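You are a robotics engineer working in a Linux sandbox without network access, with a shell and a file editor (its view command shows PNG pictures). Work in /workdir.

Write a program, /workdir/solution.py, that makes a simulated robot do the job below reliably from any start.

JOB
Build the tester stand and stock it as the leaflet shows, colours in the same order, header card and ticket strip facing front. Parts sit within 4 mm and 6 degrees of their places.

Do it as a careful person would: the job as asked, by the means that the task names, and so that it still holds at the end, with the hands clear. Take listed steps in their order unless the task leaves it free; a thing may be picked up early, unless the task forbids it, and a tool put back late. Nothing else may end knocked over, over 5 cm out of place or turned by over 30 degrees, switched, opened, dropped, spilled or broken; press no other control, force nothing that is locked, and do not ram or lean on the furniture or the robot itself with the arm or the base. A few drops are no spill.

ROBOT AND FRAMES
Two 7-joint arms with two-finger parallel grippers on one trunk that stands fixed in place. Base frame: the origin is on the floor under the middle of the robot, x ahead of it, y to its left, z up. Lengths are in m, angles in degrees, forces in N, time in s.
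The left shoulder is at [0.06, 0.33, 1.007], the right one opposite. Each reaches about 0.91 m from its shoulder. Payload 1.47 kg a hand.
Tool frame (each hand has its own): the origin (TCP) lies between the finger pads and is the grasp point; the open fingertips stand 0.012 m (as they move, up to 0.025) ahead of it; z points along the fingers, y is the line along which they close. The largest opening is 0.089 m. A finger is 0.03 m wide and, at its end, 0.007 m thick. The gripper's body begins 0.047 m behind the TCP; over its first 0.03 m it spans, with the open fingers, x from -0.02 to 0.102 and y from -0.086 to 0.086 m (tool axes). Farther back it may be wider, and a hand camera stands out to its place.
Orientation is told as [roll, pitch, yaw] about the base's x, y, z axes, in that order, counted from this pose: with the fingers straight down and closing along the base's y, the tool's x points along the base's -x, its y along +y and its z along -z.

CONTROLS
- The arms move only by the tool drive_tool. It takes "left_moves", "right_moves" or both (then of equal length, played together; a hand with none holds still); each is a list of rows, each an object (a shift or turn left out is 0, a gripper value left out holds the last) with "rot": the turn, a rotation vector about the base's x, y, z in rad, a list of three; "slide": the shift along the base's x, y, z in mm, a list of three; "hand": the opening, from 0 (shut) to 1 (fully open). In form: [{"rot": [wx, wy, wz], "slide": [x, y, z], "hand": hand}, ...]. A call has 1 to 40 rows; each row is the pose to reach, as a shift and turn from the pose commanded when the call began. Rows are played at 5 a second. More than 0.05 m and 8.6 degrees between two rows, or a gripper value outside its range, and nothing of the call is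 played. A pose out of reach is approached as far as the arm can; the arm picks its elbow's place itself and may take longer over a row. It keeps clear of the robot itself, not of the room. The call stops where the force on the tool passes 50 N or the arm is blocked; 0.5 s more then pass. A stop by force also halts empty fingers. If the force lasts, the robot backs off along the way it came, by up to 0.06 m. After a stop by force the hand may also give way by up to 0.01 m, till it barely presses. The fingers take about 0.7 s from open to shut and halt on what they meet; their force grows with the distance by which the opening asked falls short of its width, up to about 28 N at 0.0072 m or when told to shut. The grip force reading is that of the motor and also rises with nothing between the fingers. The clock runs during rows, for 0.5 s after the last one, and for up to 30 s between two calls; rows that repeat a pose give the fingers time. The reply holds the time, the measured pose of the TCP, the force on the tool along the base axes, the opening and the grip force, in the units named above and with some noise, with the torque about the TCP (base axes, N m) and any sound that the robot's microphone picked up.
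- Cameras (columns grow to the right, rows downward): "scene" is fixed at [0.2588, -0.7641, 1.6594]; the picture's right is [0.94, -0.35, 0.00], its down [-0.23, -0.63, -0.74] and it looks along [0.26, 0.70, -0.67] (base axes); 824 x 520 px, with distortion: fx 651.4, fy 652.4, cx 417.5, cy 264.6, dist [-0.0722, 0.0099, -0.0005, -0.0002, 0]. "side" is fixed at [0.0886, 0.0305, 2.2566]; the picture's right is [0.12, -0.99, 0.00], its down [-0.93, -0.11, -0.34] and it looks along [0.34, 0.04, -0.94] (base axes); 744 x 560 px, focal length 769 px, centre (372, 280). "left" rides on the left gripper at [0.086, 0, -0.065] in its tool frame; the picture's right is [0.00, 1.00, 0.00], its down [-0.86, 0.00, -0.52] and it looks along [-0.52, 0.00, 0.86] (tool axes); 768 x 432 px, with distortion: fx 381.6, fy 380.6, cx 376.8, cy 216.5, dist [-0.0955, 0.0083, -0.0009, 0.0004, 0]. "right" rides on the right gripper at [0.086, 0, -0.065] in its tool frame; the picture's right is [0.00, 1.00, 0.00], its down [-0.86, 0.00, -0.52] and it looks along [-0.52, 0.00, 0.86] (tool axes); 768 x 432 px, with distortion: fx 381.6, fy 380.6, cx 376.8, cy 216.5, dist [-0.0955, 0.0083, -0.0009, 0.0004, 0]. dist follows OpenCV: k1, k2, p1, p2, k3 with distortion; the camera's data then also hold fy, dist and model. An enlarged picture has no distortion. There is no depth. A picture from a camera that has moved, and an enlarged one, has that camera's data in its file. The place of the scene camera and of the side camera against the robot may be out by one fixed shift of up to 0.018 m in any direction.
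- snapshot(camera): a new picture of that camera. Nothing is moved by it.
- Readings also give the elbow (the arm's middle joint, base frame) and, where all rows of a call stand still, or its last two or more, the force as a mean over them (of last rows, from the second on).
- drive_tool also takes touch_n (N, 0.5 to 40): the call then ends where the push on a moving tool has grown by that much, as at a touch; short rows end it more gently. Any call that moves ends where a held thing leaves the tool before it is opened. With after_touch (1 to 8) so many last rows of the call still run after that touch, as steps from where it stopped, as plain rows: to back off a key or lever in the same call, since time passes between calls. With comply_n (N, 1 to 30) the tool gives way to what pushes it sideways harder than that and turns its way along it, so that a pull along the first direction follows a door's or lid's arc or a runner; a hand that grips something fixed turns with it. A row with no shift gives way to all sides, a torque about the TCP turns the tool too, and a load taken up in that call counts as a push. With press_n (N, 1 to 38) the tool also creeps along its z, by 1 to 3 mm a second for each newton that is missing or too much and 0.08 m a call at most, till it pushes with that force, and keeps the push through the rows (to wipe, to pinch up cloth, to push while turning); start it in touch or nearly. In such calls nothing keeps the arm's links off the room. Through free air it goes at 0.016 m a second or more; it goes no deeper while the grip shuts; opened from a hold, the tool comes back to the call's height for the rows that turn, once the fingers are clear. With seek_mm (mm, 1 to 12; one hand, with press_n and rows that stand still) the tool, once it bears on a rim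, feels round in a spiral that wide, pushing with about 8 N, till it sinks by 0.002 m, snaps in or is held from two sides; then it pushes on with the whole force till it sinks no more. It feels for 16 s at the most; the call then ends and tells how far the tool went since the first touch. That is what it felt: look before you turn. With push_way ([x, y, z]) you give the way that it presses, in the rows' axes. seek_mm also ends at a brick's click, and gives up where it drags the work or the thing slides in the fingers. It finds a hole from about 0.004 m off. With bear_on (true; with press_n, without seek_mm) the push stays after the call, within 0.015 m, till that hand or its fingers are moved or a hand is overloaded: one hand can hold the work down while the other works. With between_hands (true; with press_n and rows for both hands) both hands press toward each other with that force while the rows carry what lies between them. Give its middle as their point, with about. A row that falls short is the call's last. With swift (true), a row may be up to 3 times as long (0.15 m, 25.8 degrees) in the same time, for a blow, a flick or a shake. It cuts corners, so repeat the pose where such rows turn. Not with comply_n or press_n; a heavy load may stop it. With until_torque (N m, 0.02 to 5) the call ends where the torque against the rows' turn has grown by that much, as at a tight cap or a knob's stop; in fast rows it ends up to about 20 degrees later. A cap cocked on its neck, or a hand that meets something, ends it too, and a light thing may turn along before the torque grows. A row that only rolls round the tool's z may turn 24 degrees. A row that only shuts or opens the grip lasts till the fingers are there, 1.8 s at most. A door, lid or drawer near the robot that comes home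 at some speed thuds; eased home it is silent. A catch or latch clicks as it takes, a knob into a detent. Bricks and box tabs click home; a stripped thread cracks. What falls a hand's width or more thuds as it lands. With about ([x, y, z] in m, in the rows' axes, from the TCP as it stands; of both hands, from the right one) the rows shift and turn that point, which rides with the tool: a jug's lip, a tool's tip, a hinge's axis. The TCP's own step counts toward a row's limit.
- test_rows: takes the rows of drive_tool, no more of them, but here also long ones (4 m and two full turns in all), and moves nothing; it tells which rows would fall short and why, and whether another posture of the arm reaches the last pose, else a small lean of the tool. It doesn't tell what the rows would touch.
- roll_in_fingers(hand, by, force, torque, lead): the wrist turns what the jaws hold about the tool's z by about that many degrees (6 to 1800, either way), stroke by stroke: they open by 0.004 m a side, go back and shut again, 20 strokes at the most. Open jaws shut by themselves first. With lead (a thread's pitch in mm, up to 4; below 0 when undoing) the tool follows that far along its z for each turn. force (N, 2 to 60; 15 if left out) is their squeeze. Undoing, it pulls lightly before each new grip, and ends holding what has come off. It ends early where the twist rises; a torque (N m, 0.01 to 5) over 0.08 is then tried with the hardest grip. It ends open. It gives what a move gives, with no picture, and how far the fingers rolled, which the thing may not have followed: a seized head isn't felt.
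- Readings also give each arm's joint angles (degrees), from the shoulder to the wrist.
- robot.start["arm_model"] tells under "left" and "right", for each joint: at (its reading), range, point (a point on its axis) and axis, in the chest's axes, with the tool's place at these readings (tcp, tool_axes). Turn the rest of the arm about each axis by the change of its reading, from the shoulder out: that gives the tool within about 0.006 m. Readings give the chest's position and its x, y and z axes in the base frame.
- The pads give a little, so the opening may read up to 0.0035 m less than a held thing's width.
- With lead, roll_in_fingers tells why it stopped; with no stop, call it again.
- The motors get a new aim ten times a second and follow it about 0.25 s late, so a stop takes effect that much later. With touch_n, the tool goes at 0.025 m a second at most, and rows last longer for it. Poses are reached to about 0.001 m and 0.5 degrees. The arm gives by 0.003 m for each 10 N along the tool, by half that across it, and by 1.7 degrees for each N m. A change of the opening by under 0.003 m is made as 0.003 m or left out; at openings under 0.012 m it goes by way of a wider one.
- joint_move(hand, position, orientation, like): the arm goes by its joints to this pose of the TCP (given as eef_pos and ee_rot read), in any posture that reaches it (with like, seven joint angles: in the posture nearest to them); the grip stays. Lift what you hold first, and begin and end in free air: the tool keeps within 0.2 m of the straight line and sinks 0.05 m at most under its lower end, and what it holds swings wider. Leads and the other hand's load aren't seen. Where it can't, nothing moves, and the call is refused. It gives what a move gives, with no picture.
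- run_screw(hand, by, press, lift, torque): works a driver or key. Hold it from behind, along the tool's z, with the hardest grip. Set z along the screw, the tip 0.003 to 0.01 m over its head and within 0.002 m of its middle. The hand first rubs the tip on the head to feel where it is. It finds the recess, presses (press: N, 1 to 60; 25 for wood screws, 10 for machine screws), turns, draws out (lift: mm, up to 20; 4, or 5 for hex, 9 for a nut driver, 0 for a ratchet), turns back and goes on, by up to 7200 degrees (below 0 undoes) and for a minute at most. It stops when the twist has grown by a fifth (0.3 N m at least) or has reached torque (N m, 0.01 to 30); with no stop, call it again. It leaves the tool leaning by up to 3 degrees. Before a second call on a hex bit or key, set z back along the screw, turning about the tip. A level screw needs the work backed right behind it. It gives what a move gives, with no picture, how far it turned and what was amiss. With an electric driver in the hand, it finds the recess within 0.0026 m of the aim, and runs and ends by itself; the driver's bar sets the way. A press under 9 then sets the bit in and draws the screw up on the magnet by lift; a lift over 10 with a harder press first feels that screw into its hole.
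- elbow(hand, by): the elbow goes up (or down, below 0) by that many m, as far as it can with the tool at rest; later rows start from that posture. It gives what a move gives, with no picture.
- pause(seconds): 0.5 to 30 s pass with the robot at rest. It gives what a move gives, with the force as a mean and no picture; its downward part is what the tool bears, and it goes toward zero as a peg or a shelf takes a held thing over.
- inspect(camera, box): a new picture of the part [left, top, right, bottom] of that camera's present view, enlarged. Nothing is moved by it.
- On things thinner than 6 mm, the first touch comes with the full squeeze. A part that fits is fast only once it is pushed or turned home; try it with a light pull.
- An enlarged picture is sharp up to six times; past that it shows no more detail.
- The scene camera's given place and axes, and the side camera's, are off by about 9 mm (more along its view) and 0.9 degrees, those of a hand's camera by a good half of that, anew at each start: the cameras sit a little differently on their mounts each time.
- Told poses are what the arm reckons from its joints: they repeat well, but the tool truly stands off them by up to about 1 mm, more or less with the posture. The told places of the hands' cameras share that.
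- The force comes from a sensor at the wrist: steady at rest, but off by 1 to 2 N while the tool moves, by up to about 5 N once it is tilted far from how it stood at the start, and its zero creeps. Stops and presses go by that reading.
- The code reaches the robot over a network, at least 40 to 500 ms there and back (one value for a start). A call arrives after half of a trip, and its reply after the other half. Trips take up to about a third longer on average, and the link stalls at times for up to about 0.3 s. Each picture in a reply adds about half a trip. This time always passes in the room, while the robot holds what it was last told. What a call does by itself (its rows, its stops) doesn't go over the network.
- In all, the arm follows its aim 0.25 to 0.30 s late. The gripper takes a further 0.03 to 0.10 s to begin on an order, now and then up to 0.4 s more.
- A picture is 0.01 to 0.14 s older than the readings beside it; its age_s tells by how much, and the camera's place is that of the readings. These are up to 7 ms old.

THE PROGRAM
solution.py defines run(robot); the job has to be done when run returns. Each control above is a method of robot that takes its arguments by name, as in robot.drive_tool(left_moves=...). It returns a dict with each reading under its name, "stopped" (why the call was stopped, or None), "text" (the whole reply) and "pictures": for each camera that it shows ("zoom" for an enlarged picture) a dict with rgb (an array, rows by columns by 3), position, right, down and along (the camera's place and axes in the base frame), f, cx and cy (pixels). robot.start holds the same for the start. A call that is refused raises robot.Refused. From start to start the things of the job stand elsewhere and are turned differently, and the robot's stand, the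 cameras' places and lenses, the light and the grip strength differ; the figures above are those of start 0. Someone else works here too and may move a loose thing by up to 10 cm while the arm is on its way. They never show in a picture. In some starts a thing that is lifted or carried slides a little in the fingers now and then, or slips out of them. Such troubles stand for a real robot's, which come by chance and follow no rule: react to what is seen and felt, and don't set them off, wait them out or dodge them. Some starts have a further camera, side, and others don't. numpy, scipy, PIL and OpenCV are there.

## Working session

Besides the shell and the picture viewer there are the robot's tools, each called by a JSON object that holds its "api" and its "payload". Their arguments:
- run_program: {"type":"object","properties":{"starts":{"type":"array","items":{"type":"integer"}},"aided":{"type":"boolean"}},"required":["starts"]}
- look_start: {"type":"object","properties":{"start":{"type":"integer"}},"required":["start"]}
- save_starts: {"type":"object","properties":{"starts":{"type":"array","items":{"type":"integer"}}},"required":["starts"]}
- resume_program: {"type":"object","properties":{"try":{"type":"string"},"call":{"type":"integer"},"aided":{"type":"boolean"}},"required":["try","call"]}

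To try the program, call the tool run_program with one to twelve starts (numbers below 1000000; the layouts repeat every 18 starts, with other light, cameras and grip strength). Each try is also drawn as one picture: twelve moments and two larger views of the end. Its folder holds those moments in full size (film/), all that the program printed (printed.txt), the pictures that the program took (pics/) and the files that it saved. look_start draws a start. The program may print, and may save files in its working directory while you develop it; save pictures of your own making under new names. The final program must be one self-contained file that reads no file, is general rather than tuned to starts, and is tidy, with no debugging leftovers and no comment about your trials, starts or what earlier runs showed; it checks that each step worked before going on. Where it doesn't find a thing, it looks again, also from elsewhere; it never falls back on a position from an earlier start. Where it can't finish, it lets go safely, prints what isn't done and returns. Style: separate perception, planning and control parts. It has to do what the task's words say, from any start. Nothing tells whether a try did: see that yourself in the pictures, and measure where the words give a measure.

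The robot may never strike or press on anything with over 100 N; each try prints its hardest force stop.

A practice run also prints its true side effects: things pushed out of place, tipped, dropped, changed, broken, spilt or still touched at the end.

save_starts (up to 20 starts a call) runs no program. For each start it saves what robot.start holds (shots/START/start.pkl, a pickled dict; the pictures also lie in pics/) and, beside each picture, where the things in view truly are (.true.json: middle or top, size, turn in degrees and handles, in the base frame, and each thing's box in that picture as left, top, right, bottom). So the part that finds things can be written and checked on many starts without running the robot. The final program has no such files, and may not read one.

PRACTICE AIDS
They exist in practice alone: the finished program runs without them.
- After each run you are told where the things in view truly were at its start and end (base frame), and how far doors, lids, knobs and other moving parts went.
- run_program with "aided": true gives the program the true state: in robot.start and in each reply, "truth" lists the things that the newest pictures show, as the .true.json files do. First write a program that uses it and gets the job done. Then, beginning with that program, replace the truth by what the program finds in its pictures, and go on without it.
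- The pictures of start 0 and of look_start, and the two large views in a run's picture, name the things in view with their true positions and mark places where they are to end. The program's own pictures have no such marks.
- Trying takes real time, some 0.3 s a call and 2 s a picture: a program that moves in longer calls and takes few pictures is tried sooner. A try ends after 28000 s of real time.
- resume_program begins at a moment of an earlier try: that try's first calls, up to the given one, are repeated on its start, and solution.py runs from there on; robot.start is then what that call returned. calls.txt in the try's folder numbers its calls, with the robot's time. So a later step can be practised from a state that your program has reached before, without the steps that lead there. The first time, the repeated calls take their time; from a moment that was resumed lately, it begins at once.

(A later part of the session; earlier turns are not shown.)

```bash
cd /workdir && ls && wc -l src/* && cat build.sh mk.sh && cat src/40_planning*
```

```text
__pycache__
build.sh
cols.pkl
dev.py
devhook.py
e1.py
e2.py
e3.py
e4.py
e5.py
e6.py
ed.py
exp.py
fl.sh
lib.py
meas.py
mk.sh
montage.py
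mount13L.pkl
mount13R.pkl
o1.txt
o2.txt
pics
rect.py
runs
shots
slides.py
solution.py
src
src_v1
src_v2
start0
t1.py
t10.py
t11.py
t12.py
t13.py
t14.py
t15.py
t16.py
t17.py
t18.py
t19.py
t2.py
t20.py
t21.py
t22.py
t23.py
t24.py
t25.py
t26.py
t27.py
t28.py
t29.py
t3.py
t30.py
t31.py
t32.py
t33.py
t34.py
t4.py
t5.py
t6.py
t7.py
t8.py
t9.py
tail.sh
track.py
tries.py
view
    16 src/00_head.py
    89 src/10_geometry.py
   217 src/20_shapes.py
   235 src/25_parts.py
   249 src/30_vision.py
   159 src/35_search.py
    27 src/37_leaflet.py
   114 src/38_scene.py
   150 src/39_measure.py
    89 src/40_planning.py
   260 src/45_routes.py
   164 src/50_control.py
    59 src/55_moving.py
   203 src/58_looking.py
   322 src/60_job.py
  2353 total
#!/bin/bash
# build.sh            -> final solution.py ; build.sh exp.py -> development build with that file appended
cd /workdir
if [ -z "$1" ]; then cat src/*.py > solution.py; elif [ "$1" = dev ]; then cat src/*.py devhook.py > solution.py; else cat src/*.py devhook.py "$@" > solution.py; fi
python3 -c "import ast;ast.parse(open('solution.py').read())" && wc -l solution.py
#!/bin/bash
# mk.sh mode seed
sed "s/'MODE'/'$1'/; s/SEED/${2:-0}/" exp.py > /tmp/exp_now.py; ./build.sh /tmp/exp_now.py
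# ======================================================================================
# Planning: reach, paths and grasps
# ======================================================================================

FINGERS_DOWN = np.diag([-1.0, 1.0, -1.0])
FULL_OPENING = 88.8
CAMERA_PLACE = np.array([86.0, 0.0, -65.0])
SIGHT_ANGLE = 25.0
EASY_STRETCH, FULL_STRETCH = 620.0, 641.0
FULL_WINDING = 164.0
MARGIN = 15.0
LIFT, STRAIGHT_IN = 26.0, 40.0
CRUISE = 105.0
PAD_MIDDLE = 16.0
MOST_LEAN = 50.0
STAND_OFF = shift(z=-75)


def tool_pose(place, yaw, pitch=0.0, roll=0.0):
    """Fingers down, turned by yaw; pitch swings the fingertips away from the camera's side."""
    return flat(*place, yaw) @ turn(Y, -pitch) @ turn(X, roll) @ frame(FINGERS_DOWN)


def lean_of(tool):
    """How far the fingers are from pointing straight down."""
    return 180 - tilt_of(tool)


def raised(tool, by):
    """The tool's pose moved up within the plane of its fingers."""
    closing = tool[:3, 1]
    return shift(*by * unit(Z - closing[2] * closing)) @ tool


def swing_and_yaw(pose):
    """The tool's orientation as a yaw followed by a tilt (a rotation vector)."""
    up = -pose[:3, 2]
    swing = unit(np.cross(Z, up)) * np.arccos(np.clip(up[2], -1, 1))
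    return swing, yaw_of(Rotation.from_rotvec(-swing).as_matrix() @ pose[:3, :3] @ FINGERS_DOWN)


def bearing(shoulder, place):
    return np.degrees(np.arctan2(place[1] - shoulder[1], place[0] - shoulder[0]))


def winding(shoulder, pose):
    """About the angle of the arm's last joint at this pose."""
    return wrap(swing_and_yaw(pose)[1] - bearing(shoulder, pose[:3, 3] - 247 * pose[:3, 2]) - 180)


def stretch(shoulder, pose):
    """Distance from the shoulder to the wrist's centre at this pose; the arm is straight at 649."""
    to_flange = pose[:3, 3] - 247 * pose[:3, 2] - shoulder
    along = to_flange @ pose[:3, 2]
    return np.hypot(along, np.linalg.norm(to_flange - along * pose[:3, 2]) - 76)


def path(shoulder, start, goal, wound, step):
    """Poses a row apart from start to goal, turning the way that keeps the wrist off its stop.
    Also returns how far the wrist is then wound."""
    (swing, yaw), (goal_swing, goal_yaw) = swing_and_yaw(start), swing_and_yaw(goal)
    goal_wound = winding(shoulder, goal)
    if abs(wound + wrap(goal_wound - wound)) < 190:
        goal_wound = wound + wrap(goal_wound - wound)
    sweep = bearing(shoulder, goal[:3, 3]) - bearing(shoulder, start[:3, 3]) + goal_wound - wound
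    sweep += wrap(goal_yaw - yaw - sweep)
    turning = abs(sweep) + np.degrees(np.linalg.norm(goal_swing - swing))
    count = int(max(1, np.ceil(distance(start, goal) / step), np.ceil(turning / 8.0)))
    poses = []
    for share in np.arange(1, count + 1) / count:
        tilt = Rotation.from_rotvec(swing + share * (goal_swing - swing)).as_matrix()
        rotation = tilt @ turn(Z, yaw + share * sweep)[:3, :3] @ FINGERS_DOWN
        poses.append(frame(rotation, start[:3, 3] + share * (goal[:3, 3] - start[:3, 3])))
    return poses, goal_wound


def vantage(shoulder, target, yaw, lean, away):
    """A tool pose whose camera looks at the target from this far, leaning so much from the
    vertical; swung round the target toward the shoulder as far as the arm's reach needs."""
    pose = tool_pose((0, 0, 0), yaw, lean - SIGHT_ANGLE) @ shift(*-CAMERA_PLACE)
    pose = shift(*target) @ pose @ turn(Y, -SIGHT_ANGLE) @ shift(z=-away) @ turn(Y, SIGHT_ANGLE)
    axis = unit(np.cross(Z, shoulder - target))
    for _ in range(30):
        if stretch(shoulder, pose) < EASY_STRETCH:
            break
        pose = twisted(pose, 0, np.radians(1.5) * axis, np.asarray(target, float))
    return pose
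```

```bash
cd /workdir && cat src/60_job* && cat t34.py
```

```text
# ======================================================================================
# The job
# ======================================================================================

ATTEMPTS = 6
TRAY_REACH = 690.0


class Job:
    def __init__(self, robot):
        self.rig, self.scene = Rig(robot), Scene()
        self.mover = Mover(self.rig, self.scene)
        self.lookout = Lookout(self.rig, self.scene, self.mover)
        self.tray_home, self.level = None, None

    # ---- the plinth and the tray ----

    def bring_plinth(self):
        """Slide the plinth to where both hands can work on it, its front toward the robot."""
        scene, plinth = self.scene, self.scene.plinth
        site = choose_site(scene)
        if distance(plinth.pose, site) < 15 and angle_between(plinth.pose, site) < 4 and self.level is not None:
            return
        arm, hold, width, _ = self.plan_drag(site, self.rig.arms)
        self.mover.park(self.rig.other(arm))
        self.mover.travel(arm, within_reach(arm.shoulder, shift(z=70) @ plinth.pose @ hold), width + 14)
        self.expect(arm, plinth)
        arm, hold, width, poses = self.plan_drag(site, [arm])
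        self.mover.travel(arm, shift(z=25) @ plinth.pose @ hold)
        arm.feel_to(shift(z=4) @ plinth.pose @ hold)
        self.feel_level(arm, hold)
        arm.move(plinth.pose @ hold)
        arm.take(plinth, hold, width)
        stopped = arm.play([shift(z=scene.table - pose[2, 3]) @ pose @ hold for pose in poses + poses[-1:]])
        arm.let_go(14)
        plinth.pose = flat(*plinth.pose[:2, 3], self.level, yaw_of(plinth.pose))
        arm.move(shift(z=60) @ arm.aim)
        if stopped or refit_stand(scene, [arm.look()], (8, 4, 2, 1))["plinth"] < 0.4:
            raise Trouble("the plinth did not come along")

    def plan_drag(self, site, arms):
        plan = choose_drag(self.scene, site, arms)
        if plan is None:
            raise Trouble("there is no way to slide the plinth")
        return plan

    def feel_level(self, arm, hold):
        """Touch the floor of the plinth's recess. That gives the table's height, on which the cameras' calibration rests."""
        scene, plinth = self.scene, self.scene.plinth
        touched = self.level is not None or arm.feel_to(shift(z=-8) @ plinth.pose @ hold, force=3, step=1.0)
        surveyed = plinth.pose
        self.expect(arm, plinth)
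        if not touched or distance(surveyed, plinth.pose) > 5:
            raise Trouble("the plinth was not felt")
        if self.level is None:
            self.level = arm.pose[2, 3] - fingertip_reach(arm.opening) - 12
            self.lookout.calibrate_at(self.level)

    def draw_tray(self):
        """Bring the parts tray nearer if its last row is out of reach."""
        self.tray_home = self.scene.fixtures["parts tray"].pose if self.tray_home is None else self.tray_home
        excess = np.linalg.norm((carry(self.tray_home, (0, 163, 0)) - self.rig.left.shoulder)[:2]) - TRAY_REACH
        if excess > 0:
            self.slide_tray(shift(-max(excess, 20)) @ self.tray_home)

    def return_tray(self):
        self.slide_tray(self.tray_home)

    def slide_tray(self, goal):
        """Pinch the parts tray's front rim and slide the tray."""
        scene, arm = self.scene, self.rig.left
        tray = scene.fixtures["parts tray"]
        if distance(tray.pose, goal) < 5:
            return
        cargo = {part: inverse(tray.pose) @ part.pose for part in scene.loose()
                 if np.abs(carry(inverse(tray.pose), part.middle())[:2] - (0, 43)).max() < 137}
        hold = tool_pose((0, PARTS_TRAY_FRONT, 7 + fingertip_reach(3)), 0)
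        self.mover.make_room(arm, tray.pose[:3, 3])
        self.mover.travel(arm, shift(z=40) @ tray.pose @ hold, 24)
        if arm.feel_to(tray.pose @ hold):
            raise Trouble("the tray's rim was missed")
        arm.grip(13)
        arm.take(tray, hold, 3)
        try:
            start, way = arm.aim, goal[:3, 3] - tray.pose[:3, 3]
            shares = (1 - np.cos(np.linspace(0, np.pi, 8 + int(np.linalg.norm(way) / 4)))) / 2
            arm.play([shift(*share * way) @ start for share in shares])
        finally:
            arm.let_go(20)
            tray.pose = flat(*tray.pose[:2, 3], scene.table, yaw_of(tray.pose))
            for part, in_tray in cargo.items():
                part.pose = tray.pose @ in_tray
        arm.move(shift(z=40) @ arm.aim)
        if distance(tray.pose, goal) > 8:
            raise Trouble("the tray did not come along")

    # ---- the parts ----

    def expect(self, arm, body):
        if not confirm(self.scene, body, [arm.look()], STILL_THERE if stands_up(body) else STILL_LYING):
            raise Trouble(f"the {body.name} is not where it was")

    def post_watcher(self, arm, part, in_hand):
        """Put the free hand where it sees the part go in."""
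        watcher, place = self.rig.other(arm), shift(z=part.entry + 4) @ self.scene.release_of(part)
        post = choose_post(self.scene, watcher, part, place, place @ inverse(in_hand))
        if post is not watcher.aim:
            self.mover.travel(watcher, post, FULL_OPENING)

    def clasp(self, arm, part, grip):
        arm.take(part, grip.hold, grip.width)
        part.pose = arm.pose @ squared_up(arm.in_hand, grip.hold, PAD_MIDDLE)
        arm.note_hold(part)

    def pick(self, part):
        """Take a part from wherever it stands or lies; returns the arm that holds it."""
        if part.printed:
            self.lookout.read_print(part)
        grasp = choose_grasp(self.scene, part, self.rig.arms)
        if grasp is None:
            raise Trouble(f"no hand can get at the {part.name}")
        arm, part.pose, grip = grasp.arm, grasp.pose, grasp.grip
        above = part.top() + 35 - carry(part.pose @ grasp.approach, fingertip_reach(grip.width) * Z)[2]
        self.mover.make_room(arm, part.middle())
        self.mover.travel(arm, within_reach(arm.shoulder, raised(part.pose @ grasp.approach, above)), grasp.opening)
        if arm.sign * (part.middle() - self.scene.plinth.middle())[1] > 100 and lean_of(grip.hold) < MOST_LEAN:
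            self.post_watcher(arm, part, inverse(grip.hold))
        self.expect(arm, part)
        tool = part.pose @ grasp.approach
        self.mover.travel(arm, within_reach(arm.shoulder, raised(tool, above - 18)))
        met = arm.feel_to(raised(tool, min(above - 18, STRAIGHT_IN)), raised(tool, 12))
        if met or (arm.feel_to(tool, step=3) and distance(arm.pose, tool) > grip.slack + 1):
            raise Trouble(f"the hand met something at the {part.name}")
        self.expect(arm, part)
        self.clasp(arm, part, grip)
        part.stood = part.pose if stands_up(part) else part.stood
        arm.move(raised(arm.aim, LIFT), step=6)
        return arm

    def hand_over(self, giver):
        """Pass a part to the other hand, which takes it at right angles to the first; returns that arm."""
        part, taker = giver.held, self.rig.other(giver)
        meeting = choose_meeting(self.scene, giver, taker)
        if meeting is None:
            raise Trouble(f"the {part.name} cannot be passed to the other hand")
        giver.in_hand, pose, grip = meeting
        opening = min(grip.width + 20, FULL_OPENING)
        self.mover.park(taker, pose[1, 3])
        self.mover.travel(giver, pose @ inverse(giver.in_hand))
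        self.mover.travel(taker, part.pose @ grip.hold @ STAND_OFF, opening)
        self.lookout.gauge_in_air(giver, part)
        taker.move(part.pose @ grip.hold @ STAND_OFF)
        try:
            if taker.feel_to(part.pose @ grip.hold):
                raise Trouble(f"the hand met something at the {part.name}")
            self.clasp(taker, part, grip)
            giver.let_go(14)
        finally:
            free = giver if taker.held else taker
            free.grip(max(opening, free.opening))
            free.move(free.aim @ STAND_OFF, step=10)
        return taker

    def regrip(self, arm):
        """Pass a part that had fallen from hand to hand till one holds it by its top; returns that arm."""
        while lean_of(inverse(arm.in_hand)) > MOST_LEAN:
            arm = self.hand_over(arm)
        return arm

    def tool_for(self, arm, height, nudge=(0, 0)):
        """The tool's pose that holds its part this high over where it is to be let go."""
        return shift(z=height) @ self.scene.release_of(arm.held) @ shift(*nudge) @ inverse(arm.in_hand)

    def line_up(self, arm, part, nudge):
        """Bring the part just over its guides, coming in anew while the joints stop too far off."""
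        for attempt in range(5):
            goal = self.tool_for(arm, part.entry + 1.2, nudge)
            arm.move(*[shift(z=2) @ goal @ turn(Z, (-1) ** attempt)] * (attempt > 0), goal, step=3)
            if np.abs(misfit(part, self.scene.release_of(part) @ shift(*nudge))[:, :2]).max() < 0.45 + 0.05 * attempt:
                return

    def insert(self, arm, part):
        """Carry the part over the stand and lower it into its guides."""
        scene, ready = self.scene, part.entry + 3
        above = max(body.top() for body in scene.stand()) - scene.release_of(part)[2, 3]
        if self.rig.other(arm).sign * (self.rig.other(arm).aim - scene.release_of(part))[1, 3] < 170:
            self.mover.make_room(arm, scene.release_of(part)[:3, 3])
        self.mover.travel(arm, self.tool_for(arm, above + 25))
        self.post_watcher(arm, part, arm.in_hand)
        self.lookout.gauge(arm, part, thorough=True)
        arm.move(self.tool_for(arm, above + 10))
        blocked = arm.feel_to(self.tool_for(arm, ready))
        for attempt in range(6):
            if blocked:
                arm.move(shift(z=max(3, ready - misfit(part, scene.release_of(part))[:, 2].min())) @ arm.aim, step=4)
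            self.lookout.gauge(arm, part, thorough=blocked and attempt % 2 == 0)
            if blocked and arm.feel_to(self.tool_for(arm, ready)):
                continue
            nudge = nudge_after(part.misses)
            self.line_up(arm, part, nudge)
            arm.feel_to(self.tool_for(arm, 0.2, nudge), step=1.5)
            blocked = np.abs(misfit(part, scene.release_of(part))).max() > 2.5
            if not blocked:
                return
            part.misses += 1
        raise Trouble(f"the {part.name} did not go in")

    def right_up(self, part):
        """A plate that leans in its slot is drawn upright by its top edge, under a light push."""
        arm = min(self.rig.arms, key=lambda arm: distance(arm.aim, part.pose))
        start, end = righting_poses(self.scene, part, arm)
        self.mover.make_room(arm, part.middle())
        self.mover.travel(arm, raised(start, 25), 0)
        self.post_watcher(arm, part, inverse(end) @ part.pose)
        if arm.feel_to(raised(start, 8)) or not arm.feel_to(raised(start, -5), force=3, step=1.0):
            raise Trouble(f"the top of the {part.name} was not felt")
        way = end[:3, 3] - start[:3, 3]
        arm.play([shift(*share * way) @ arm.aim for share in np.clip(np.linspace(-0.3, 1.2, 16), 0, 1)], press_n=3)
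        arm.move(raised(arm.aim, 30), step=6)
        self.lookout.check_seat(arm, part)

    def seat(self, arm, part):
        self.insert(arm, part)
        arm.let_go(release_spare(self.scene, arm))
        part.pose = self.scene.place_of(part)
        arm.move(raised(arm.aim, part.top() + 20 - carry(arm.aim, fingertip_reach(arm.opening) * Z)[2]), step=8)
        self.lookout.check_seat(arm, part)

    def install(self, part):
        """Get a part into its place, from whatever state it is in."""
        scene, arm = self.scene, self.rig.holder()
        if part.pose is None:
            raise Trouble(f"the {part.name} was not found")
        if arm is not None or not (scene.is_home(part) or scene.leans_in_slot(part)):
            self.seat(self.regrip(arm or self.pick(part)), part)
        for _ in range(3):
            if scene.leans_in_slot(part):
                self.right_up(part)
        if not scene.is_home(part):
            raise Trouble(f"the {part.name} does not sit in its place")
        scene.built.append(part)

    def set_down(self, arm):
        """Stand what the hand holds on a free spot of the table."""
        tool = choose_spot(self.scene, arm)
        if tool is None:
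            raise Trouble(f"there is no room to put down the {arm.held.name}")
        self.mover.make_room(arm, tool[:3, 3])
        self.mover.travel(arm, shift(z=35) @ tool)
        arm.feel_to(shift(z=-6) @ tool, force=3, step=2)
        arm.let_go(14)
        self.mover.withdraw(arm)

    # ---- the whole ----

    def persist(self, step, subject=None):
        """Do a step; after trouble, get clear, look again at what it deals with and try anew."""
        for attempt in range(ATTEMPTS):
            try:
                if attempt:
                    self.recover(subject, attempt)
                return step()
            except (Trouble, ValueError) as trouble:
                print(f"Trouble: {trouble}.")
        raise Trouble(f"{ATTEMPTS} attempts in a row have failed")

    def recover(self, subject, attempt):
        if self.scene.plinth.pose is None:
            return
        for arm in self.rig.arms:
            if arm.held is not None and arm.held not in self.scene.parts:
                arm.let_go(14)
        self.mover.get_clear()
        holder = self.rig.holder()
        if subject is not None and holder is None:
            self.lookout.find_again(subject)
        elif subject is not None:
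            self.lookout.find_again(self.scene.plinth)
            if attempt % 2 == 0 and holder.held_width > 8:
                self.set_down(holder)

    def mend(self):
        """Look the finished stand over, look closer at whatever seems amiss, and put that right."""
        scene = self.scene
        for part in self.persist(self.lookout.faults, scene.plinth):
            scene.built.remove(part)
            self.persist(lambda: self.lookout.find_again(part))
            self.persist(lambda: self.install(part), part)

    def build(self):
        self.persist(self.lookout.survey)
        self.persist(self.bring_plinth, self.scene.plinth)
        for part in self.scene.parts:
            self.persist(lambda: self.install(part), part)
            if part.name == "riser":
                self.persist(self.draw_tray)
        self.mend()

    def wind_up(self):
        """Leave nothing in the hands, the tray where it stood and the hands clear."""
        steps = [lambda: self.set_down(self.rig.holder())] * (self.rig.holder() is not None)
        steps += [self.return_tray] * (self.tray_home is not None)
        steps += [self.mover.get_clear] * (self.scene.plinth.pose is not None)
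        for step in steps:
            try:
                self.persist(step)
            except Trouble as trouble:
                print(f"Not tidied up: {trouble}.")

    def undone(self):
        return [part.name for part in self.scene.parts if part not in self.scene.built] if self.scene.parts else ["the whole stand"]


def run(robot):
    job = Job(robot)
    try:
        job.build()
    except Trouble as trouble:
        print(f"Stopping: {trouble}.")
    finally:
        job.wind_up()
    print("Not done: " + ", ".join(job.undone()) + "." if job.undone() else "The stand is built and stocked.")
from t32 import *
class A:
    def __init__(s,side): s.side=side; s.sign=1 if side=='left' else -1; s.shoulder=np.array([60.,330*s.sign,1007])
arms=[A('left'),A('right')]
def test(sc,p):
    t0=time.process_time(); g=choose_grasp(sc,p,arms)
    if g is None: return 'NO GRASP'
    tool=g.pose@g.approach; s='%s w%.0f/%.0f cost %.0f lean %.0f holdlean %.0f skew %.0f tip %s'%(g.arm.side,g.grip.width,g.opening,g.grip.cost,lean_of(tool),lean_of(g.grip.hold),angle_between(g.approach,g.grip.hold),carry(g.grip.hold,fingertip_reach(g.grip.width)*Z).round())
    if lean_of(g.grip.hold)>MOST_LEAN:
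        a=g.arm; a.held=p; a.in_hand=inverse(g.grip.hold); a.hold=g.grip.hold; a.opening=g.grip.width
        m=choose_meeting(sc,a,arms[arms[0] is a]); s+=' NO MEETING' if m is None else ' meet cost %.0f'%m[2].cost
    return s+' %.1fs'%(time.process_time()-t0)
if __name__=='__main__':
  for run,st,n,name in cases(map(int,sys.argv[1:])):
    sc,p,views,t,M=load_case(run,st,n,name)
    if p.pose is None: continue
    print(run,st,n,name,'tilt %.0f'%tilt_of(p.pose),p.middle().round(),test(sc,p),flush=True)
```

```bash
cd /workdir && cat src/45_routes* && cat src/25_parts*
```

```text
def within_reach(shoulder, pose, limit=FULL_STRETCH - 6):
    """The pose, drawn level toward the shoulder as far as the arm needs."""
    inward = unit((shoulder - pose[:3, 3]) * (1, 1, 0))
    for _ in range(80):
        if stretch(shoulder, pose) <= limit:
            break
        pose = shift(*3 * inward) @ pose
    return pose


def strain(shoulder, *poses):
    """0 where the arm is at ease in all these poses, more near its limits, infinite beyond them."""
    stretched = max(stretch(shoulder, pose) for pose in poses)
    wound = max(abs(winding(shoulder, pose)) for pose in poses)
    folded = min(np.linalg.norm((pose[:3, 3] - 247 * pose[:3, 2] - shoulder)[:2]) for pose in poses)
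    if stretched > FULL_STRETCH or wound > FULL_WINDING or folded < 140:
        return np.inf
    return max(0.0, stretched - EASY_STRETCH) / 10 + max(0.0, wound - 145) / 10


def clearance(load, pose, obstacles, table, enough=MARGIN):
    """The least gap of the load (bodies given in the tool's frame) when the tool is at this pose."""
    bodies = [body.at(pose @ body.pose) for body in load]
    return min(min(body.gap_to(obstacles, enough), body.corners()[:, 2].min() - table) for body in bodies)


def hand_at(opening):
    return Body("hand", gripper_shape(round(opening)), np.eye(4))


def route(arm, goal, load, obstacles, table):
    """Waypoints to the goal: a straight line if that is free, else up, across and down. Far moves
    pass above the height of the stock, in case some of it has been moved."""
    def gap(start, end, wound, floor=table):
        poses, wound = path(arm.shoulder, start, end, wound, 20.0)
        return min(clearance(load, pose, obstacles, floor) for pose in poses), wound

    floor = table + (CRUISE - MARGIN) * (np.linalg.norm((goal - arm.aim)[:2, 3]) > 50)
    ends = [clearance(load, pose, obstacles, table) for pose in (arm.aim, goal)]
    if gap(arm.aim, goal, arm.winding(), floor)[0] >= MARGIN:
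        return [goal]
    for height in np.arange(min(arm.aim[2, 3], goal[2, 3]) + 15, 1150, 15):
        up, down = (within_reach(arm.shoulder, shift(z=max(0, height - pose[2, 3])) @ pose) for pose in (arm.aim, goal))
        crossing, wound = gap(up, down, path(arm.shoulder, arm.aim, up, arm.winding(), 20.0)[1], floor)
        if (crossing >= MARGIN and gap(arm.aim, up, arm.winding())[0] >= min(ends[0] - 4, 4)
                and gap(down, goal, wound)[0] >= min(ends[1] - 1, 4)):
            return [up, down, goal]
    return None


def vantages(scene, arm, target, lean, away):
    """The poses from which the arm's camera can look at the target, in their order round it."""
    poses = [vantage(arm.shoulder, target, yaw, lean, away) for yaw in range(0, 360, 15)]
    poses = [pose for pose in poses if strain(arm.shoulder, pose) < 1
             and clearance([hand_at(FULL_OPENING)], pose, scene.obstacles(), scene.table, 40) >= 40]
    return sorted(poses, key=lambda pose: winding(arm.shoulder, pose))


@dataclass
class Grasp:
    """Which arm takes a part how; pose is the part's, among those that look alike, and
    approach is the tool's pose in the part's frame while the fingers are still open."""

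    arm: object
    pose: np.ndarray
    grip: Grip
    approach: np.ndarray
    opening: float = 0.0


def approaches(pose, grip):
    """The hold itself and, for a plate that leans, the hold set upright: shutting the fingers then rights the plate."""
    lean = np.degrees(np.arcsin(np.clip((pose @ grip.hold)[2, 1], -1, 1)))
    if grip.width > 8 or abs(lean) < 3:
        return [grip.hold]
    return [grip.hold, grip.hold @ shift(z=PAD_MIDDLE) @ turn(X, np.clip(lean, -10, 10)) @ shift(z=-PAD_MIDDLE)]


def roomiest(scene, part, options):
    """Of these (cost, grasp), the one that is best when the room for the open fingers counts too."""
    best, best_cost, obstacles = None, np.inf, scene.obstacles(part)
    for cost, grasp in sorted(options, key=lambda option: option[0]):
        deepest = grasp.pose @ grasp.approach
        tool = raised(deepest, grasp.grip.slack)
        for spare in (14, 8):
            if cost >= best_cost:
                return best
            opening = min(grasp.grip.width + spare, FULL_OPENING)
            hand = [hand_at(opening)]
            below = clearance([hand_at(grasp.grip.width + spare / 2)], tool, [], scene.table, 1)
            gap = min(clearance(hand, raised(tool, up), obstacles, -np.inf, 8) for up in (0, 20, 45))
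            total = cost + (8 - gap) / 2 + (14 - spare) / 4 - clearance(hand, deepest, obstacles, scene.table, 0)
            if min(gap, below) > 0.3 and total < best_cost:
                best, best_cost = replace(grasp, opening=opening), total
    return best


def placing_cost(scene, part, grip, arm):
    """A grip's cost, with that of reaching the stand with it and of the stand's being in the hand's way."""
    if lean_of(grip.hold) > MOST_LEAN:
        return grip.cost
    tool = scene.release_of(part) @ grip.hold
    return grip.cost + strain(arm.shoulder, tool) + max(0.0, 1 - clearance([hand_at(grip.width + 4)], tool, scene.stand(), scene.table, 1))


def nudge_after(misses):
    """How far to aim aside, along and across a part that has caught on its guides: on a widening spiral."""
    step = misses % 12
    return 0.42 * np.sqrt(step) * np.array([np.cos(0.74 + 2.4 * step), np.sin(0.74 + 2.4 * step)])


def release_spare(scene, arm):
    """How much wider the fingers open to let go, given the room beside them."""
    return 8 if clearance([hand_at(arm.opening + 8)], arm.pose, scene.stand(), scene.table, 1) > 0 else 4


def righting_poses(scene, part, arm):
    """The poses between which the shut fingertips draw the top edge of a leaning plate to its place.
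    The hand keeps to the front, clear of the shelf."""
    place, top = scene.place_of(part), part.shape.sizes[2] * Z
    _, lean, height = carry(inverse(place) @ part.pose, top)
    options = [[place @ shift(0, y - 4, height) @ turn(X, 9) @ tool_pose((0, 0, fingertip_reach(0)), yaw) for y in (lean, 0)]
               for yaw in (0, 180)]
    return min(options, key=lambda poses: strain(arm.shoulder, *poses))


def choose_grasp(scene, part, arms):
    """The grasp that suits both where the part is and where it goes; None if there is none."""
    options = []
    for grip, arm in itertools.product([*part.grips, *part.rescues], arms):
        poses = [part.pose @ turn(Z, angle) for angle in part.turns]
        poses = [pose for pose in poses if lean_of(pose @ grip.hold) < MOST_LEAN]
        cost = placing_cost(scene, part, grip, arm) if poses else np.inf
        for pose in poses:
            for rank, approach in enumerate(approaches(pose, grip)):
                tool = pose @ approach
                effort = rank + strain(arm.shoulder, tool, raised(tool, STRAIGHT_IN)) + (lean_of(tool) / 20) ** 2 / 2
                effort += abs(winding(arm.shoulder, tool) - winding(arm.shoulder, scene.release_of(part) @ grip.hold)) / 300
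                options.append((cost + effort + abs(pose[1, 3] - arm.shoulder[1]) / 200, Grasp(arm, pose, grip, approach)))
    return roomiest(scene, part, options)


def choose_meeting(scene, giver, taker):
    """How the taker can grip what the giver holds from a side at right angles to the giver's: the part's pose
    in the giver's hand (among those that look alike), its pose in the air and the grip. None if it can't."""
    part, options = giver.held, []
    beside = [(380, scene.plinth.pose[1, 3] + giver.sign * y, scene.table + z) for y, z in ((230, 170), (-230, 170), (0, 290))]
    for grip in part.grips:
        cost = placing_cost(scene, part, grip, taker)
        for angle in part.turns:
            in_hand = giver.in_hand @ turn(Z, angle)
            giving, taking = in_hand[2, :3], grip.hold[:3, 2]
            if abs(giving @ taking) > 0.4:
                continue
            up, across = -unit(giving + taking), giver.sign * unit(taking - giving)
            held_out = frame(np.array([np.cross(across, up), across, up])) @ shift(*-part.shape.middle)
            for (rank, place), heading in itertools.product(enumerate(beside), (0, 25, -25)):
                pose = flat(*place, heading) @ held_out
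                effort = strain(giver.shoulder, pose @ inverse(in_hand)) + strain(taker.shoulder, pose @ grip.hold, pose @ grip.hold @ STAND_OFF)
                options.append((cost + effort + rank / 2 + abs(heading) / 25, in_hand, pose, grip))
    for cost, in_hand, pose, grip in sorted(options, key=lambda option: option[0]):
        if cost == np.inf:
            break
        giving = hand_at(min(giver.opening + 14, FULL_OPENING)).at(pose @ inverse(in_hand))
        taking = [hand_at(min(grip.width + 20, FULL_OPENING)).at(pose @ grip.hold @ back) for back in (np.eye(4), STAND_OFF)]
        if (min(hand.gap_to([giving], 6) for hand in taking) >= 6
                and clearance([giving, *taking, part.at(pose)], np.eye(4), scene.obstacles(part), scene.table, 30) >= 30):
            return in_hand, pose, grip
    return None


def choose_post(scene, watcher, part, place, tool):
    """A pose from which the free hand's camera sees a part at this place, with the other hand at this pose.
    It should show the part's foot, from another side than the other camera, and a plate's face."""
    low = part.shape.wires[part.shape.wires[:, 2] < 15]
    points, target = carry(place, low[::max(1, len(low) // 60)]), place[:3, 3]
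    blockers = scene.obstacles(part) + [hand_at(20).at(tool)]
    sight = unit(target - carry(tool, CAMERA_PLACE))

    def merit(post):
        eye = carry(post, CAMERA_PLACE)
        view = unit(target - eye)
        centred = view @ (post @ turn(Y, -SIGHT_ANGLE))[:3, 2] > np.cos(np.radians(15))
        apart = watcher.sign * (post[1, 3] - target[1]) > 170 and post[0, 3] > 220
        if not centred or not apart or clearance([hand_at(FULL_OPENING)], post, blockers, scene.table, 50) < 50:
            return -np.inf
        facing = min(abs(view @ tool[:3, 1]), 0.4) if part.shape.stands_on_edge else 0.0
        return (unhidden(eye, points, blockers).mean() * (1 + 3 * facing) + np.linalg.norm(np.cross(view, sight))
                - 0.1 * strain(watcher.shoulder, post) + 0.15 * (post is watcher.aim))

    posts = [vantage(watcher.shoulder, target, -watcher.sign * yaw, lean, away)
             for yaw, lean, away in itertools.product(range(60, 141, 10), (45, 55, 65), (370, 430))]
    return max([watcher.aim] + posts, key=merit)


def choose_spot(scene, arm):
    """The tool's pose that puts its part on the nearest free spot of the table, on the side of it that is
    away from the hand; None if there is none."""
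    part, along_fingers = arm.held, arm.in_hand[2, :3]
    foot = np.eye(3)[np.abs(along_fingers).argmax()]
    foot = part.pose[:3, :3] @ (np.sign(foot @ along_fingers) * foot)
    resting = frame(Rotation.align_vectors(-Z, foot)[0].as_matrix() @ part.pose[:3, :3])
    height = scene.table - part.at(resting).corners()[:, 2].min()
    load = [hand_at(min(arm.opening + 14, FULL_OPENING)), part.at(arm.in_hand)]
    places = sorted(itertools.product(range(290, 640, 35), range(-480, 481, 40)), key=lambda xy: np.linalg.norm(xy - part.pose[:2, 3]))
    for (x, y), angle in itertools.product(places, (0, 45, -45, 90, -90)):
        tool = flat(x, y, height, angle) @ resting @ inverse(arm.in_hand)
        if strain(arm.shoulder, tool) < 1 and clearance(load, tool, scene.obstacles(part), -np.inf, 40) >= 40:
            return tool
    return None


def choose_site(scene):
    """Where to build: in front of the gap between the trays, facing the robot, in reach of both arms."""
    middle = np.mean([scene.fixtures[name].pose[1, 3] for name in ("parts tray", "stock tray")])
    wish = np.array([430, np.clip(middle, -60, 90)])
    sites = [flat(x, y, scene.table, -90) for x in (430, 400) for y in range(-60, 91, 10)]
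    obstacles = scene.obstacles(scene.plinth)
    return max(sites, key=lambda site: scene.plinth.at(site).gap_to(obstacles, 50) - 0.1 * np.linalg.norm(site[:2, 3] - wish))


def slide_poses(start, goal, sweep):
    """Upright poses a short row apart from start to goal, turning by sweep on the way."""
    count = int(max(1, np.ceil(distance(start, goal) / 12), np.ceil(abs(sweep) / 4)))
    return [flat(*(start[:3, 3] + share * (goal[:3, 3] - start[:3, 3])), yaw_of(start) + share * sweep)
            for share in np.arange(1, count + 1) / count]


def plinth_holds():
    """Pinches between the riser's recess and the plinth's back or front: (hold, width, cost)."""
    for (y, width, cost), x, yaw in itertools.product(((54.9, 30.4, 0), (-32.9, 74.2, 3)), (0, -35, 35, -68, 68), (0, 180)):
        if cost == 0 or abs(x) < 40:
            yield tool_pose((x, y, 13 + fingertip_reach(width)), yaw), width, cost + abs(x) / 50


def choose_drag(scene, site, arms):
    """The arm, hold, width and plinth poses that slide the plinth to the site, turning it at a free spot."""
    start, obstacles = scene.plinth.pose, scene.obstacles(scene.plinth)
    now = scene.plinth.gap_to(obstacles, 10)
    spots_to_turn = [site] + [flat(x, y, scene.table, 0) for x in (430, 390, 350) for y in start[1, 3] + np.array([0, -40, 40, -80, 80])]
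    shortest = wrap(yaw_of(site) - yaw_of(start))
    best, best_cost = None, np.inf
    for (rank, spot), sweep in itertools.product(enumerate(spots_to_turn), (shortest, shortest - np.copysign(360, shortest))):
        if rank / 5 + abs(sweep) / 90 >= best_cost:
            continue
        before, after = flat(*spot[:3, 3], yaw_of(start)), flat(*spot[:3, 3], yaw_of(site))
        poses = slide_poses(start, before, 0) + slide_poses(before, after, sweep) + slide_poses(after, site, 0)
        gaps = [scene.plinth.at(pose).gap_to(obstacles, 12) for pose in poses[::2]]
        if min(gaps) < min(now - 1, 3):
            continue
        for arm, (hold, width, cost) in itertools.product(arms, plinth_holds()):
            tools = [pose @ hold for pose in [start] + poses[::3] + [site]]
            wound = np.degrees(np.unwrap(np.radians([winding(arm.shoulder, tool) for tool in tools])))
            cost += rank / 5 + abs(sweep) / 90 + (12 - min(gaps)) / 3 + strain(arm.shoulder, *tools)
            if cost < best_cost and np.abs(wound).max() < FULL_WINDING:
                if min(clearance([hand_at(width + 14)], tool, obstacles, scene.table, 6) for tool in tools) >= 6:
                    best, best_cost = (arm, hold, width, poses), cost
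    return best


# Part frames: x along the stand (to the right as seen from its front), y to the back, z up from the foot.
COLOURS = ("red", "yellow", "green", "blue", "purple")
HOLES = np.arange(-2, 3) * 36.0
SIDE_X = 102.0
TRAY_RIM = 16.0
PAD_THICKNESS = 7.0
PARTS_TRAY_FRONT = -97.0
LEAFLET_DOT_HEIGHT, LEAFLET_DOT_PITCH = 52.0, 13.75
SIDE_OUTLINE = [(-56, 0), (56, 0), (56, 112), (51.4, 112), (51.4, 92), (46.8, 92), (46.8, 112), (40, 112), (40, 72),
                (24, 72), (24, 84), (8, 84), (8, 72), (-8, 72), (-8, 38), (-24, 38), (-24, 50), (-40, 50), (-40, 38),
                (-56, 38)]


def block_shape(length, depth, height, colour, pitch):
    shape, x, y = Shape(colour), length / 2, depth / 2
    shape.painted_box((-x, -y, 0), (x, y, height), pitch)
    shape.prism([(-x, -y, 0), (x, -y, 0), (x, y, 0), (-x, y, 0)], height * Z)
    return shape


def plinth_shape():
    shape = block_shape(240, 140, 18, "teal", 40)
    for x in (-SIDE_X, SIDE_X):
        shape.opening((x - 3.6, x + 3.6), (-50.6, 62.6), 18, 12)
    shape.opening((-60.8, 60.8), (-62.7, -57.3), 18, 12)
    shape.opening((-90.8, 90.8), (4.2, 39.8), 18, 6)
    return shape


def side_shape():
    shape = Shape("wood")
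    shape.prism([(-3, y, z) for y, z in SIDE_OUTLINE], 6 * X)
    for (front, back), (low, high) in (((-56, -8), (0, 38)), ((-40, -24), (38, 50)), ((-8, 56), (0, 72)),
                                       ((8, 24), (72, 84)), ((40, 56), (72, 112))):
        shape.painted_box((-3, front, low), (3, back, high), 20)
    return shape


def shelf_shape(hole):
    shape = Shape("white")
    shape.box((-116, -21, 0), (116, 21, 6))
    shape.prism([(-116, -21, 0), (116, -21, 0), (116, 21, 0), (-116, 21, 0)], 6 * Z)
    for z, face in ((6, Z), (0, -Z)):
        rails = [(x, y, z) for x in spots(-116, 116, 22) for y in (-17, 17)]
        webs = [(x + sign * (hole / 2 + 2), 0, z) for x in HOLES for sign in (-1, 1)]
        shape.paint("white", rails + webs, 250 * face)
        for x in HOLES:
            shape.circle((x, 0, z), hole / 2, face, "white", 6)
    for x in (-SIDE_X, SIDE_X):
        shape.opening((x - 4.05, x + 4.05), (-8.85, 8.85), 6, 6)
    return shape


def header_shape():
    shape = Shape("teal")
    notches = [(x + dx, z) for x in (-SIDE_X, SIDE_X) for dx, z in ((-3.5, 0), (-3.5, 12), (3.5, 12), (3.5, 0))]
    shape.prism([(x, 2, z) for x, z in [(-116, 0)] + notches + [(116, 0), (116, 80), (-116, 80)]], -4 * Y)
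    shape.painted_box((-116, -2, 0), (116, 2, 80), 26)
    return shape


def round_shape(colour, cylinders):
    """Cylinders on one another, each given as (radius, low, high, colour)."""
    shape = Shape(colour)
    for cylinder in cylinders:
        shape.cylinder(*cylinder)
    for (radius, low, high, paint), face in ((cylinders[0], -Z), (cylinders[-1], Z)):
        shape.paint(paint, (high if face[2] > 0 else low) * Z + 0.6 * radius * ring(6), 0.52 * radius ** 2 * face)
    return shape


def bottle_shape(colour):
    shape = round_shape(colour, [(12.8, 0, 41, colour), (13.1, 41, 62, colour), (10, 67, 86, "white")])
    shape.circle(1.0 * Z, 12.9, -Z, colour)
    shape.band(10.2, 68.3, Z)
    shape.circle(86 * Z, 9.5, Z, "white")
    return shape


def balm_shape(colour):
    shape = round_shape(colour, [(10, 0, 8.5, "white"), (9.6, 8.5, 33, colour), (9.9, 33, 68, colour)])
    shape.circle(0 * Z, 9.65, -Z, "white")
    shape.band(9.7, 8.6, -Z)
    shape.circle(67.7 * Z, 9.7, Z, colour)
    return shape


def tray_shape(half, front, back, inserts):
    """A tray with its rim and with inserts, each given as (low corner, high corner)."""
    shape = Shape()
    shape.box((-half, front, 0), (half, back, 4))
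    for x in (-half, half - 3):
        shape.box((x, front, 0), (x + 3, back, TRAY_RIM))
    for y in (front, back - 3):
        shape.box((-half, y, 0), (half, y + 3, TRAY_RIM))
    for low, high in inserts:
        shape.box(low, high)
    return shape


def parts_tray_shape():
    """Its origin lies under the middle of the low shelf."""
    bearers = [((x - 5, -29, 0), (x + 5, 103, 20)) for x in (-53, 53)]
    blocks = [(x, 126) for x in (-102, -30, 30, 102)] + [(x, 163) for x in (-74, 74)]
    holders = [((x - 8, y - 9, 0), (x + 8, y + 9, 20)) for x, y in blocks]
    return tray_shape(137, PARTS_TRAY_FRONT - 1.5, 184, bearers + holders)


def stock_tray_shape():
    """Its origin lies under the middle of the ticket strip."""
    holders = [((x - 8, -8, 0), (x + 8, 8, 16)) for x in (-42, 42)]
    return tray_shape(131, -32, 158, holders + [((-118, 40, 0), (118, 142, 20))])


def leaflet_shape():
    """Its origin lies at the middle of the row of dots."""
    shape = Shape()
    shape.box((-370, -5, -60), (60, 10, 255), turn(X, -29))
    shape.colours.update(CUES)
    return shape


@lru_cache(maxsize=None)
def gripper_shape(opening):
    shape = Shape()
    tip = fingertip_reach(opening)
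    half = opening / 2
    for sign in (-1, 1):
        side = turn(Z, 90 - 90 * sign)
        shape.box((-15.5, half, tip - 41), (15.5, half + PAD_THICKNESS, tip), side)
        shape.box((-8, half + PAD_THICKNESS, tip - 41), (8, half + 14, tip - 9), side)
        shape.box((-14, min(half + 2, 30), -50), (14, half + 19, tip - 41), side)
        shape.box((-8, half + 10, -90), (8, np.interp(opening, (0, 22, 44, 89), (53, 64, 73, 87)), tip - 54), side)
    shape.box((-26, -54, -160), (26, 54, -47))
    shape.box((-48, -48, -290), (48, 48, -160))
    shape.box((-58, -30, -120), (-26, 30, -78))
    shape.box((26, -15, -115), (75, 15, -80))
    shape.box((72, -22, -105), (112, 22, -56))
    return shape


def fingertip_reach(opening):
    return np.interp(opening, (0, 22, 44, 66, 89), (24.5, 25, 23.3, 19.3, 12))


@dataclass(frozen=True)
class Grip:
    """A way to hold a part: the tool's pose in the part's frame, the part's thickness between the fingers,
    how much worse than the best way this is, and how far short the fingertips may stop on what it lies on."""

    hold: np.ndarray
    width: float
    cost: float
    slack: float = 0.0


def grips(tips, yaws, width, pitches=(0, 10, -10, 20, -20)):
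    """Grips from above, for all of these points that the fingertips reach to and yaws (both best first)."""
    return [Grip(tool_pose(tip, yaw, pitch) @ shift(z=-fingertip_reach(width)), width,
                 1.5 * (k > 0) + 0.5 * (k + rank) + abs(pitch) / 5)
            for (k, tip), (rank, yaw), pitch in itertools.product(enumerate(tips), enumerate(yaws), pitches)]


def lying_grips(points, depth, width, stances, yaws, slack):
    """Grips on a part that lies in one of these stances; the fingertips reach this far below one of the points."""
    from_above = grips([(0, 0, 0)], yaws, width, (0, 10, -10, 20, -20, 35, -35))
    return [Grip(shift(*point) @ inverse(stance) @ shift(z=-depth) @ grip.hold, width, 10 + k + 2 * grip.cost, slack)
            for (k, point), stance, grip in itertools.product(enumerate(points), stances, from_above)]


@dataclass(eq=False)
class Part(Body):
    """A body that goes on the stand.

    seat: its pose in the plinth's frame; poise: its pose, from there, when it is let go;
    entry: how far above that it meets its guides; anchors: (name, point in the plinth's frame) of the
    parts that guide it; turns: the yaws under which it stays the same; falls: the ways it can lie
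    when it has fallen over, and rescues: the grips on it then; rests: the most that it stands above
    the table in its tray; stood: its pose when it last stood upright; misses: how often it caught
    on its guides."""

    name: str
    shape: Shape
    seat: np.ndarray
    entry: float
    grips: list
    turns: tuple = (0,)
    anchors: tuple = ()
    falls: tuple = ()
    rescues: tuple = ()
    rests: float = 7.0
    poise: np.ndarray = None
    printed: bool = False
    pose: np.ndarray = None
    stood: np.ndarray = None
    misses: int = 0


def parts_in_order(colours):
    """The leaflet's steps 2 to 6, with the stock's colours from left to right."""
    def on_sides(y, z):
        return ("left side", (-SIDE_X, y, z)), ("right side", (SIDE_X, y, z))

    def along(xs, zs):
        return [(x, 0, z) for z in zs for x in xs]

    ends, across, round_about = (0, 180), (90, 270), tuple(range(0, 360, 15))
    on_face, on_flank = (turn(X, -90), turn(X, 90)), (turn(Y, 90), turn(Y, -90))
    parts = [Part("riser", block_shape(180, 34, 33, "wood", 22), shift(0, 22, 12), 6,
                  grips(along((0, 40, -40), [16]), ends, 34), ends)]
    parts += [Part(name, side_shape(), shift(x, 6, 6), 12, grips([(0, 14, 50)], across, 6), falls=on_flank,
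                   rescues=(lying_grips([(0, -32, 25)], 4, 50, on_flank, across, 4) + lying_grips([(0, 24, 62)], 4, 64, on_flank, ends, 4)
                            + lying_grips([(0, 48, 96)], 4, 16, on_flank, ends, 4)))
              for name, x in (("right side", SIDE_X), ("left side", -SIDE_X))]
    parts += [Part(name, shelf_shape(hole), shift(0, y, z), 12, grips(along((0, 30, -30), (deep, 1)), ends, 42), ends,
                   on_sides(y, z + 12), rests=22)
              for name, hole, y, z, deep in (("low shelf", 21.7, -26, 44, -5.5), ("high shelf", 28, 22, 78, -9))]
    stock = list(zip(colours, HOLES))[::-1]
    parts += [Part(colour + " bottle", bottle_shape(colour), shift(x, 22, 45), 39, grips([(0, 0, 69)], ends, 20), round_about,
                   (("high shelf", (x, 22, 84)),), on_face[:1], lying_grips(along([0], (30, 18, 40)), 7, 26, on_flank[:1], ends, 5))
              for colour, x in stock]
    clear_of_neighbour, clear_of_shelf = shift(z=5), shift(0, 0.5, 5.5) @ turn(X, 9)
    parts += [Part(colour + " balm", balm_shape(colour), shift(x, -26, 18), 27, grips([(0, 0, 51)], [90], 19.5), round_about,
                   (("low shelf", (x, -26, 50)),), on_face[:1], lying_grips(along([0], (22, 12)), 6, 19.5, on_flank[:1], ends, 4),
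                   poise=clear_of_neighbour) for colour, x in stock]
    parts += [Part("ticket strip", block_shape(120, 4, 32, "gold", 14), shift(0, -60, 6), 6.8,
                   grips(along((0, 30, -30), [18]), ends, 4), falls=on_face[:1],
                   rescues=lying_grips(along((43, -43, 20, -20), [16]), 3, 32, on_face, ends, 4),
                   poise=clear_of_shelf, printed=True),
              Part("header card", header_shape(), shift(0, 55.1, 86), 32, grips(along((0, 35, -35), [58]), ends, 4),
                   anchors=on_sides(55.1, 118), falls=on_face[:1],
                   rescues=lying_grips(along((45, -45, 20, -20, 75, -75), [40]), 3, 80, on_face, ends, 4), printed=True)]
    return parts
```

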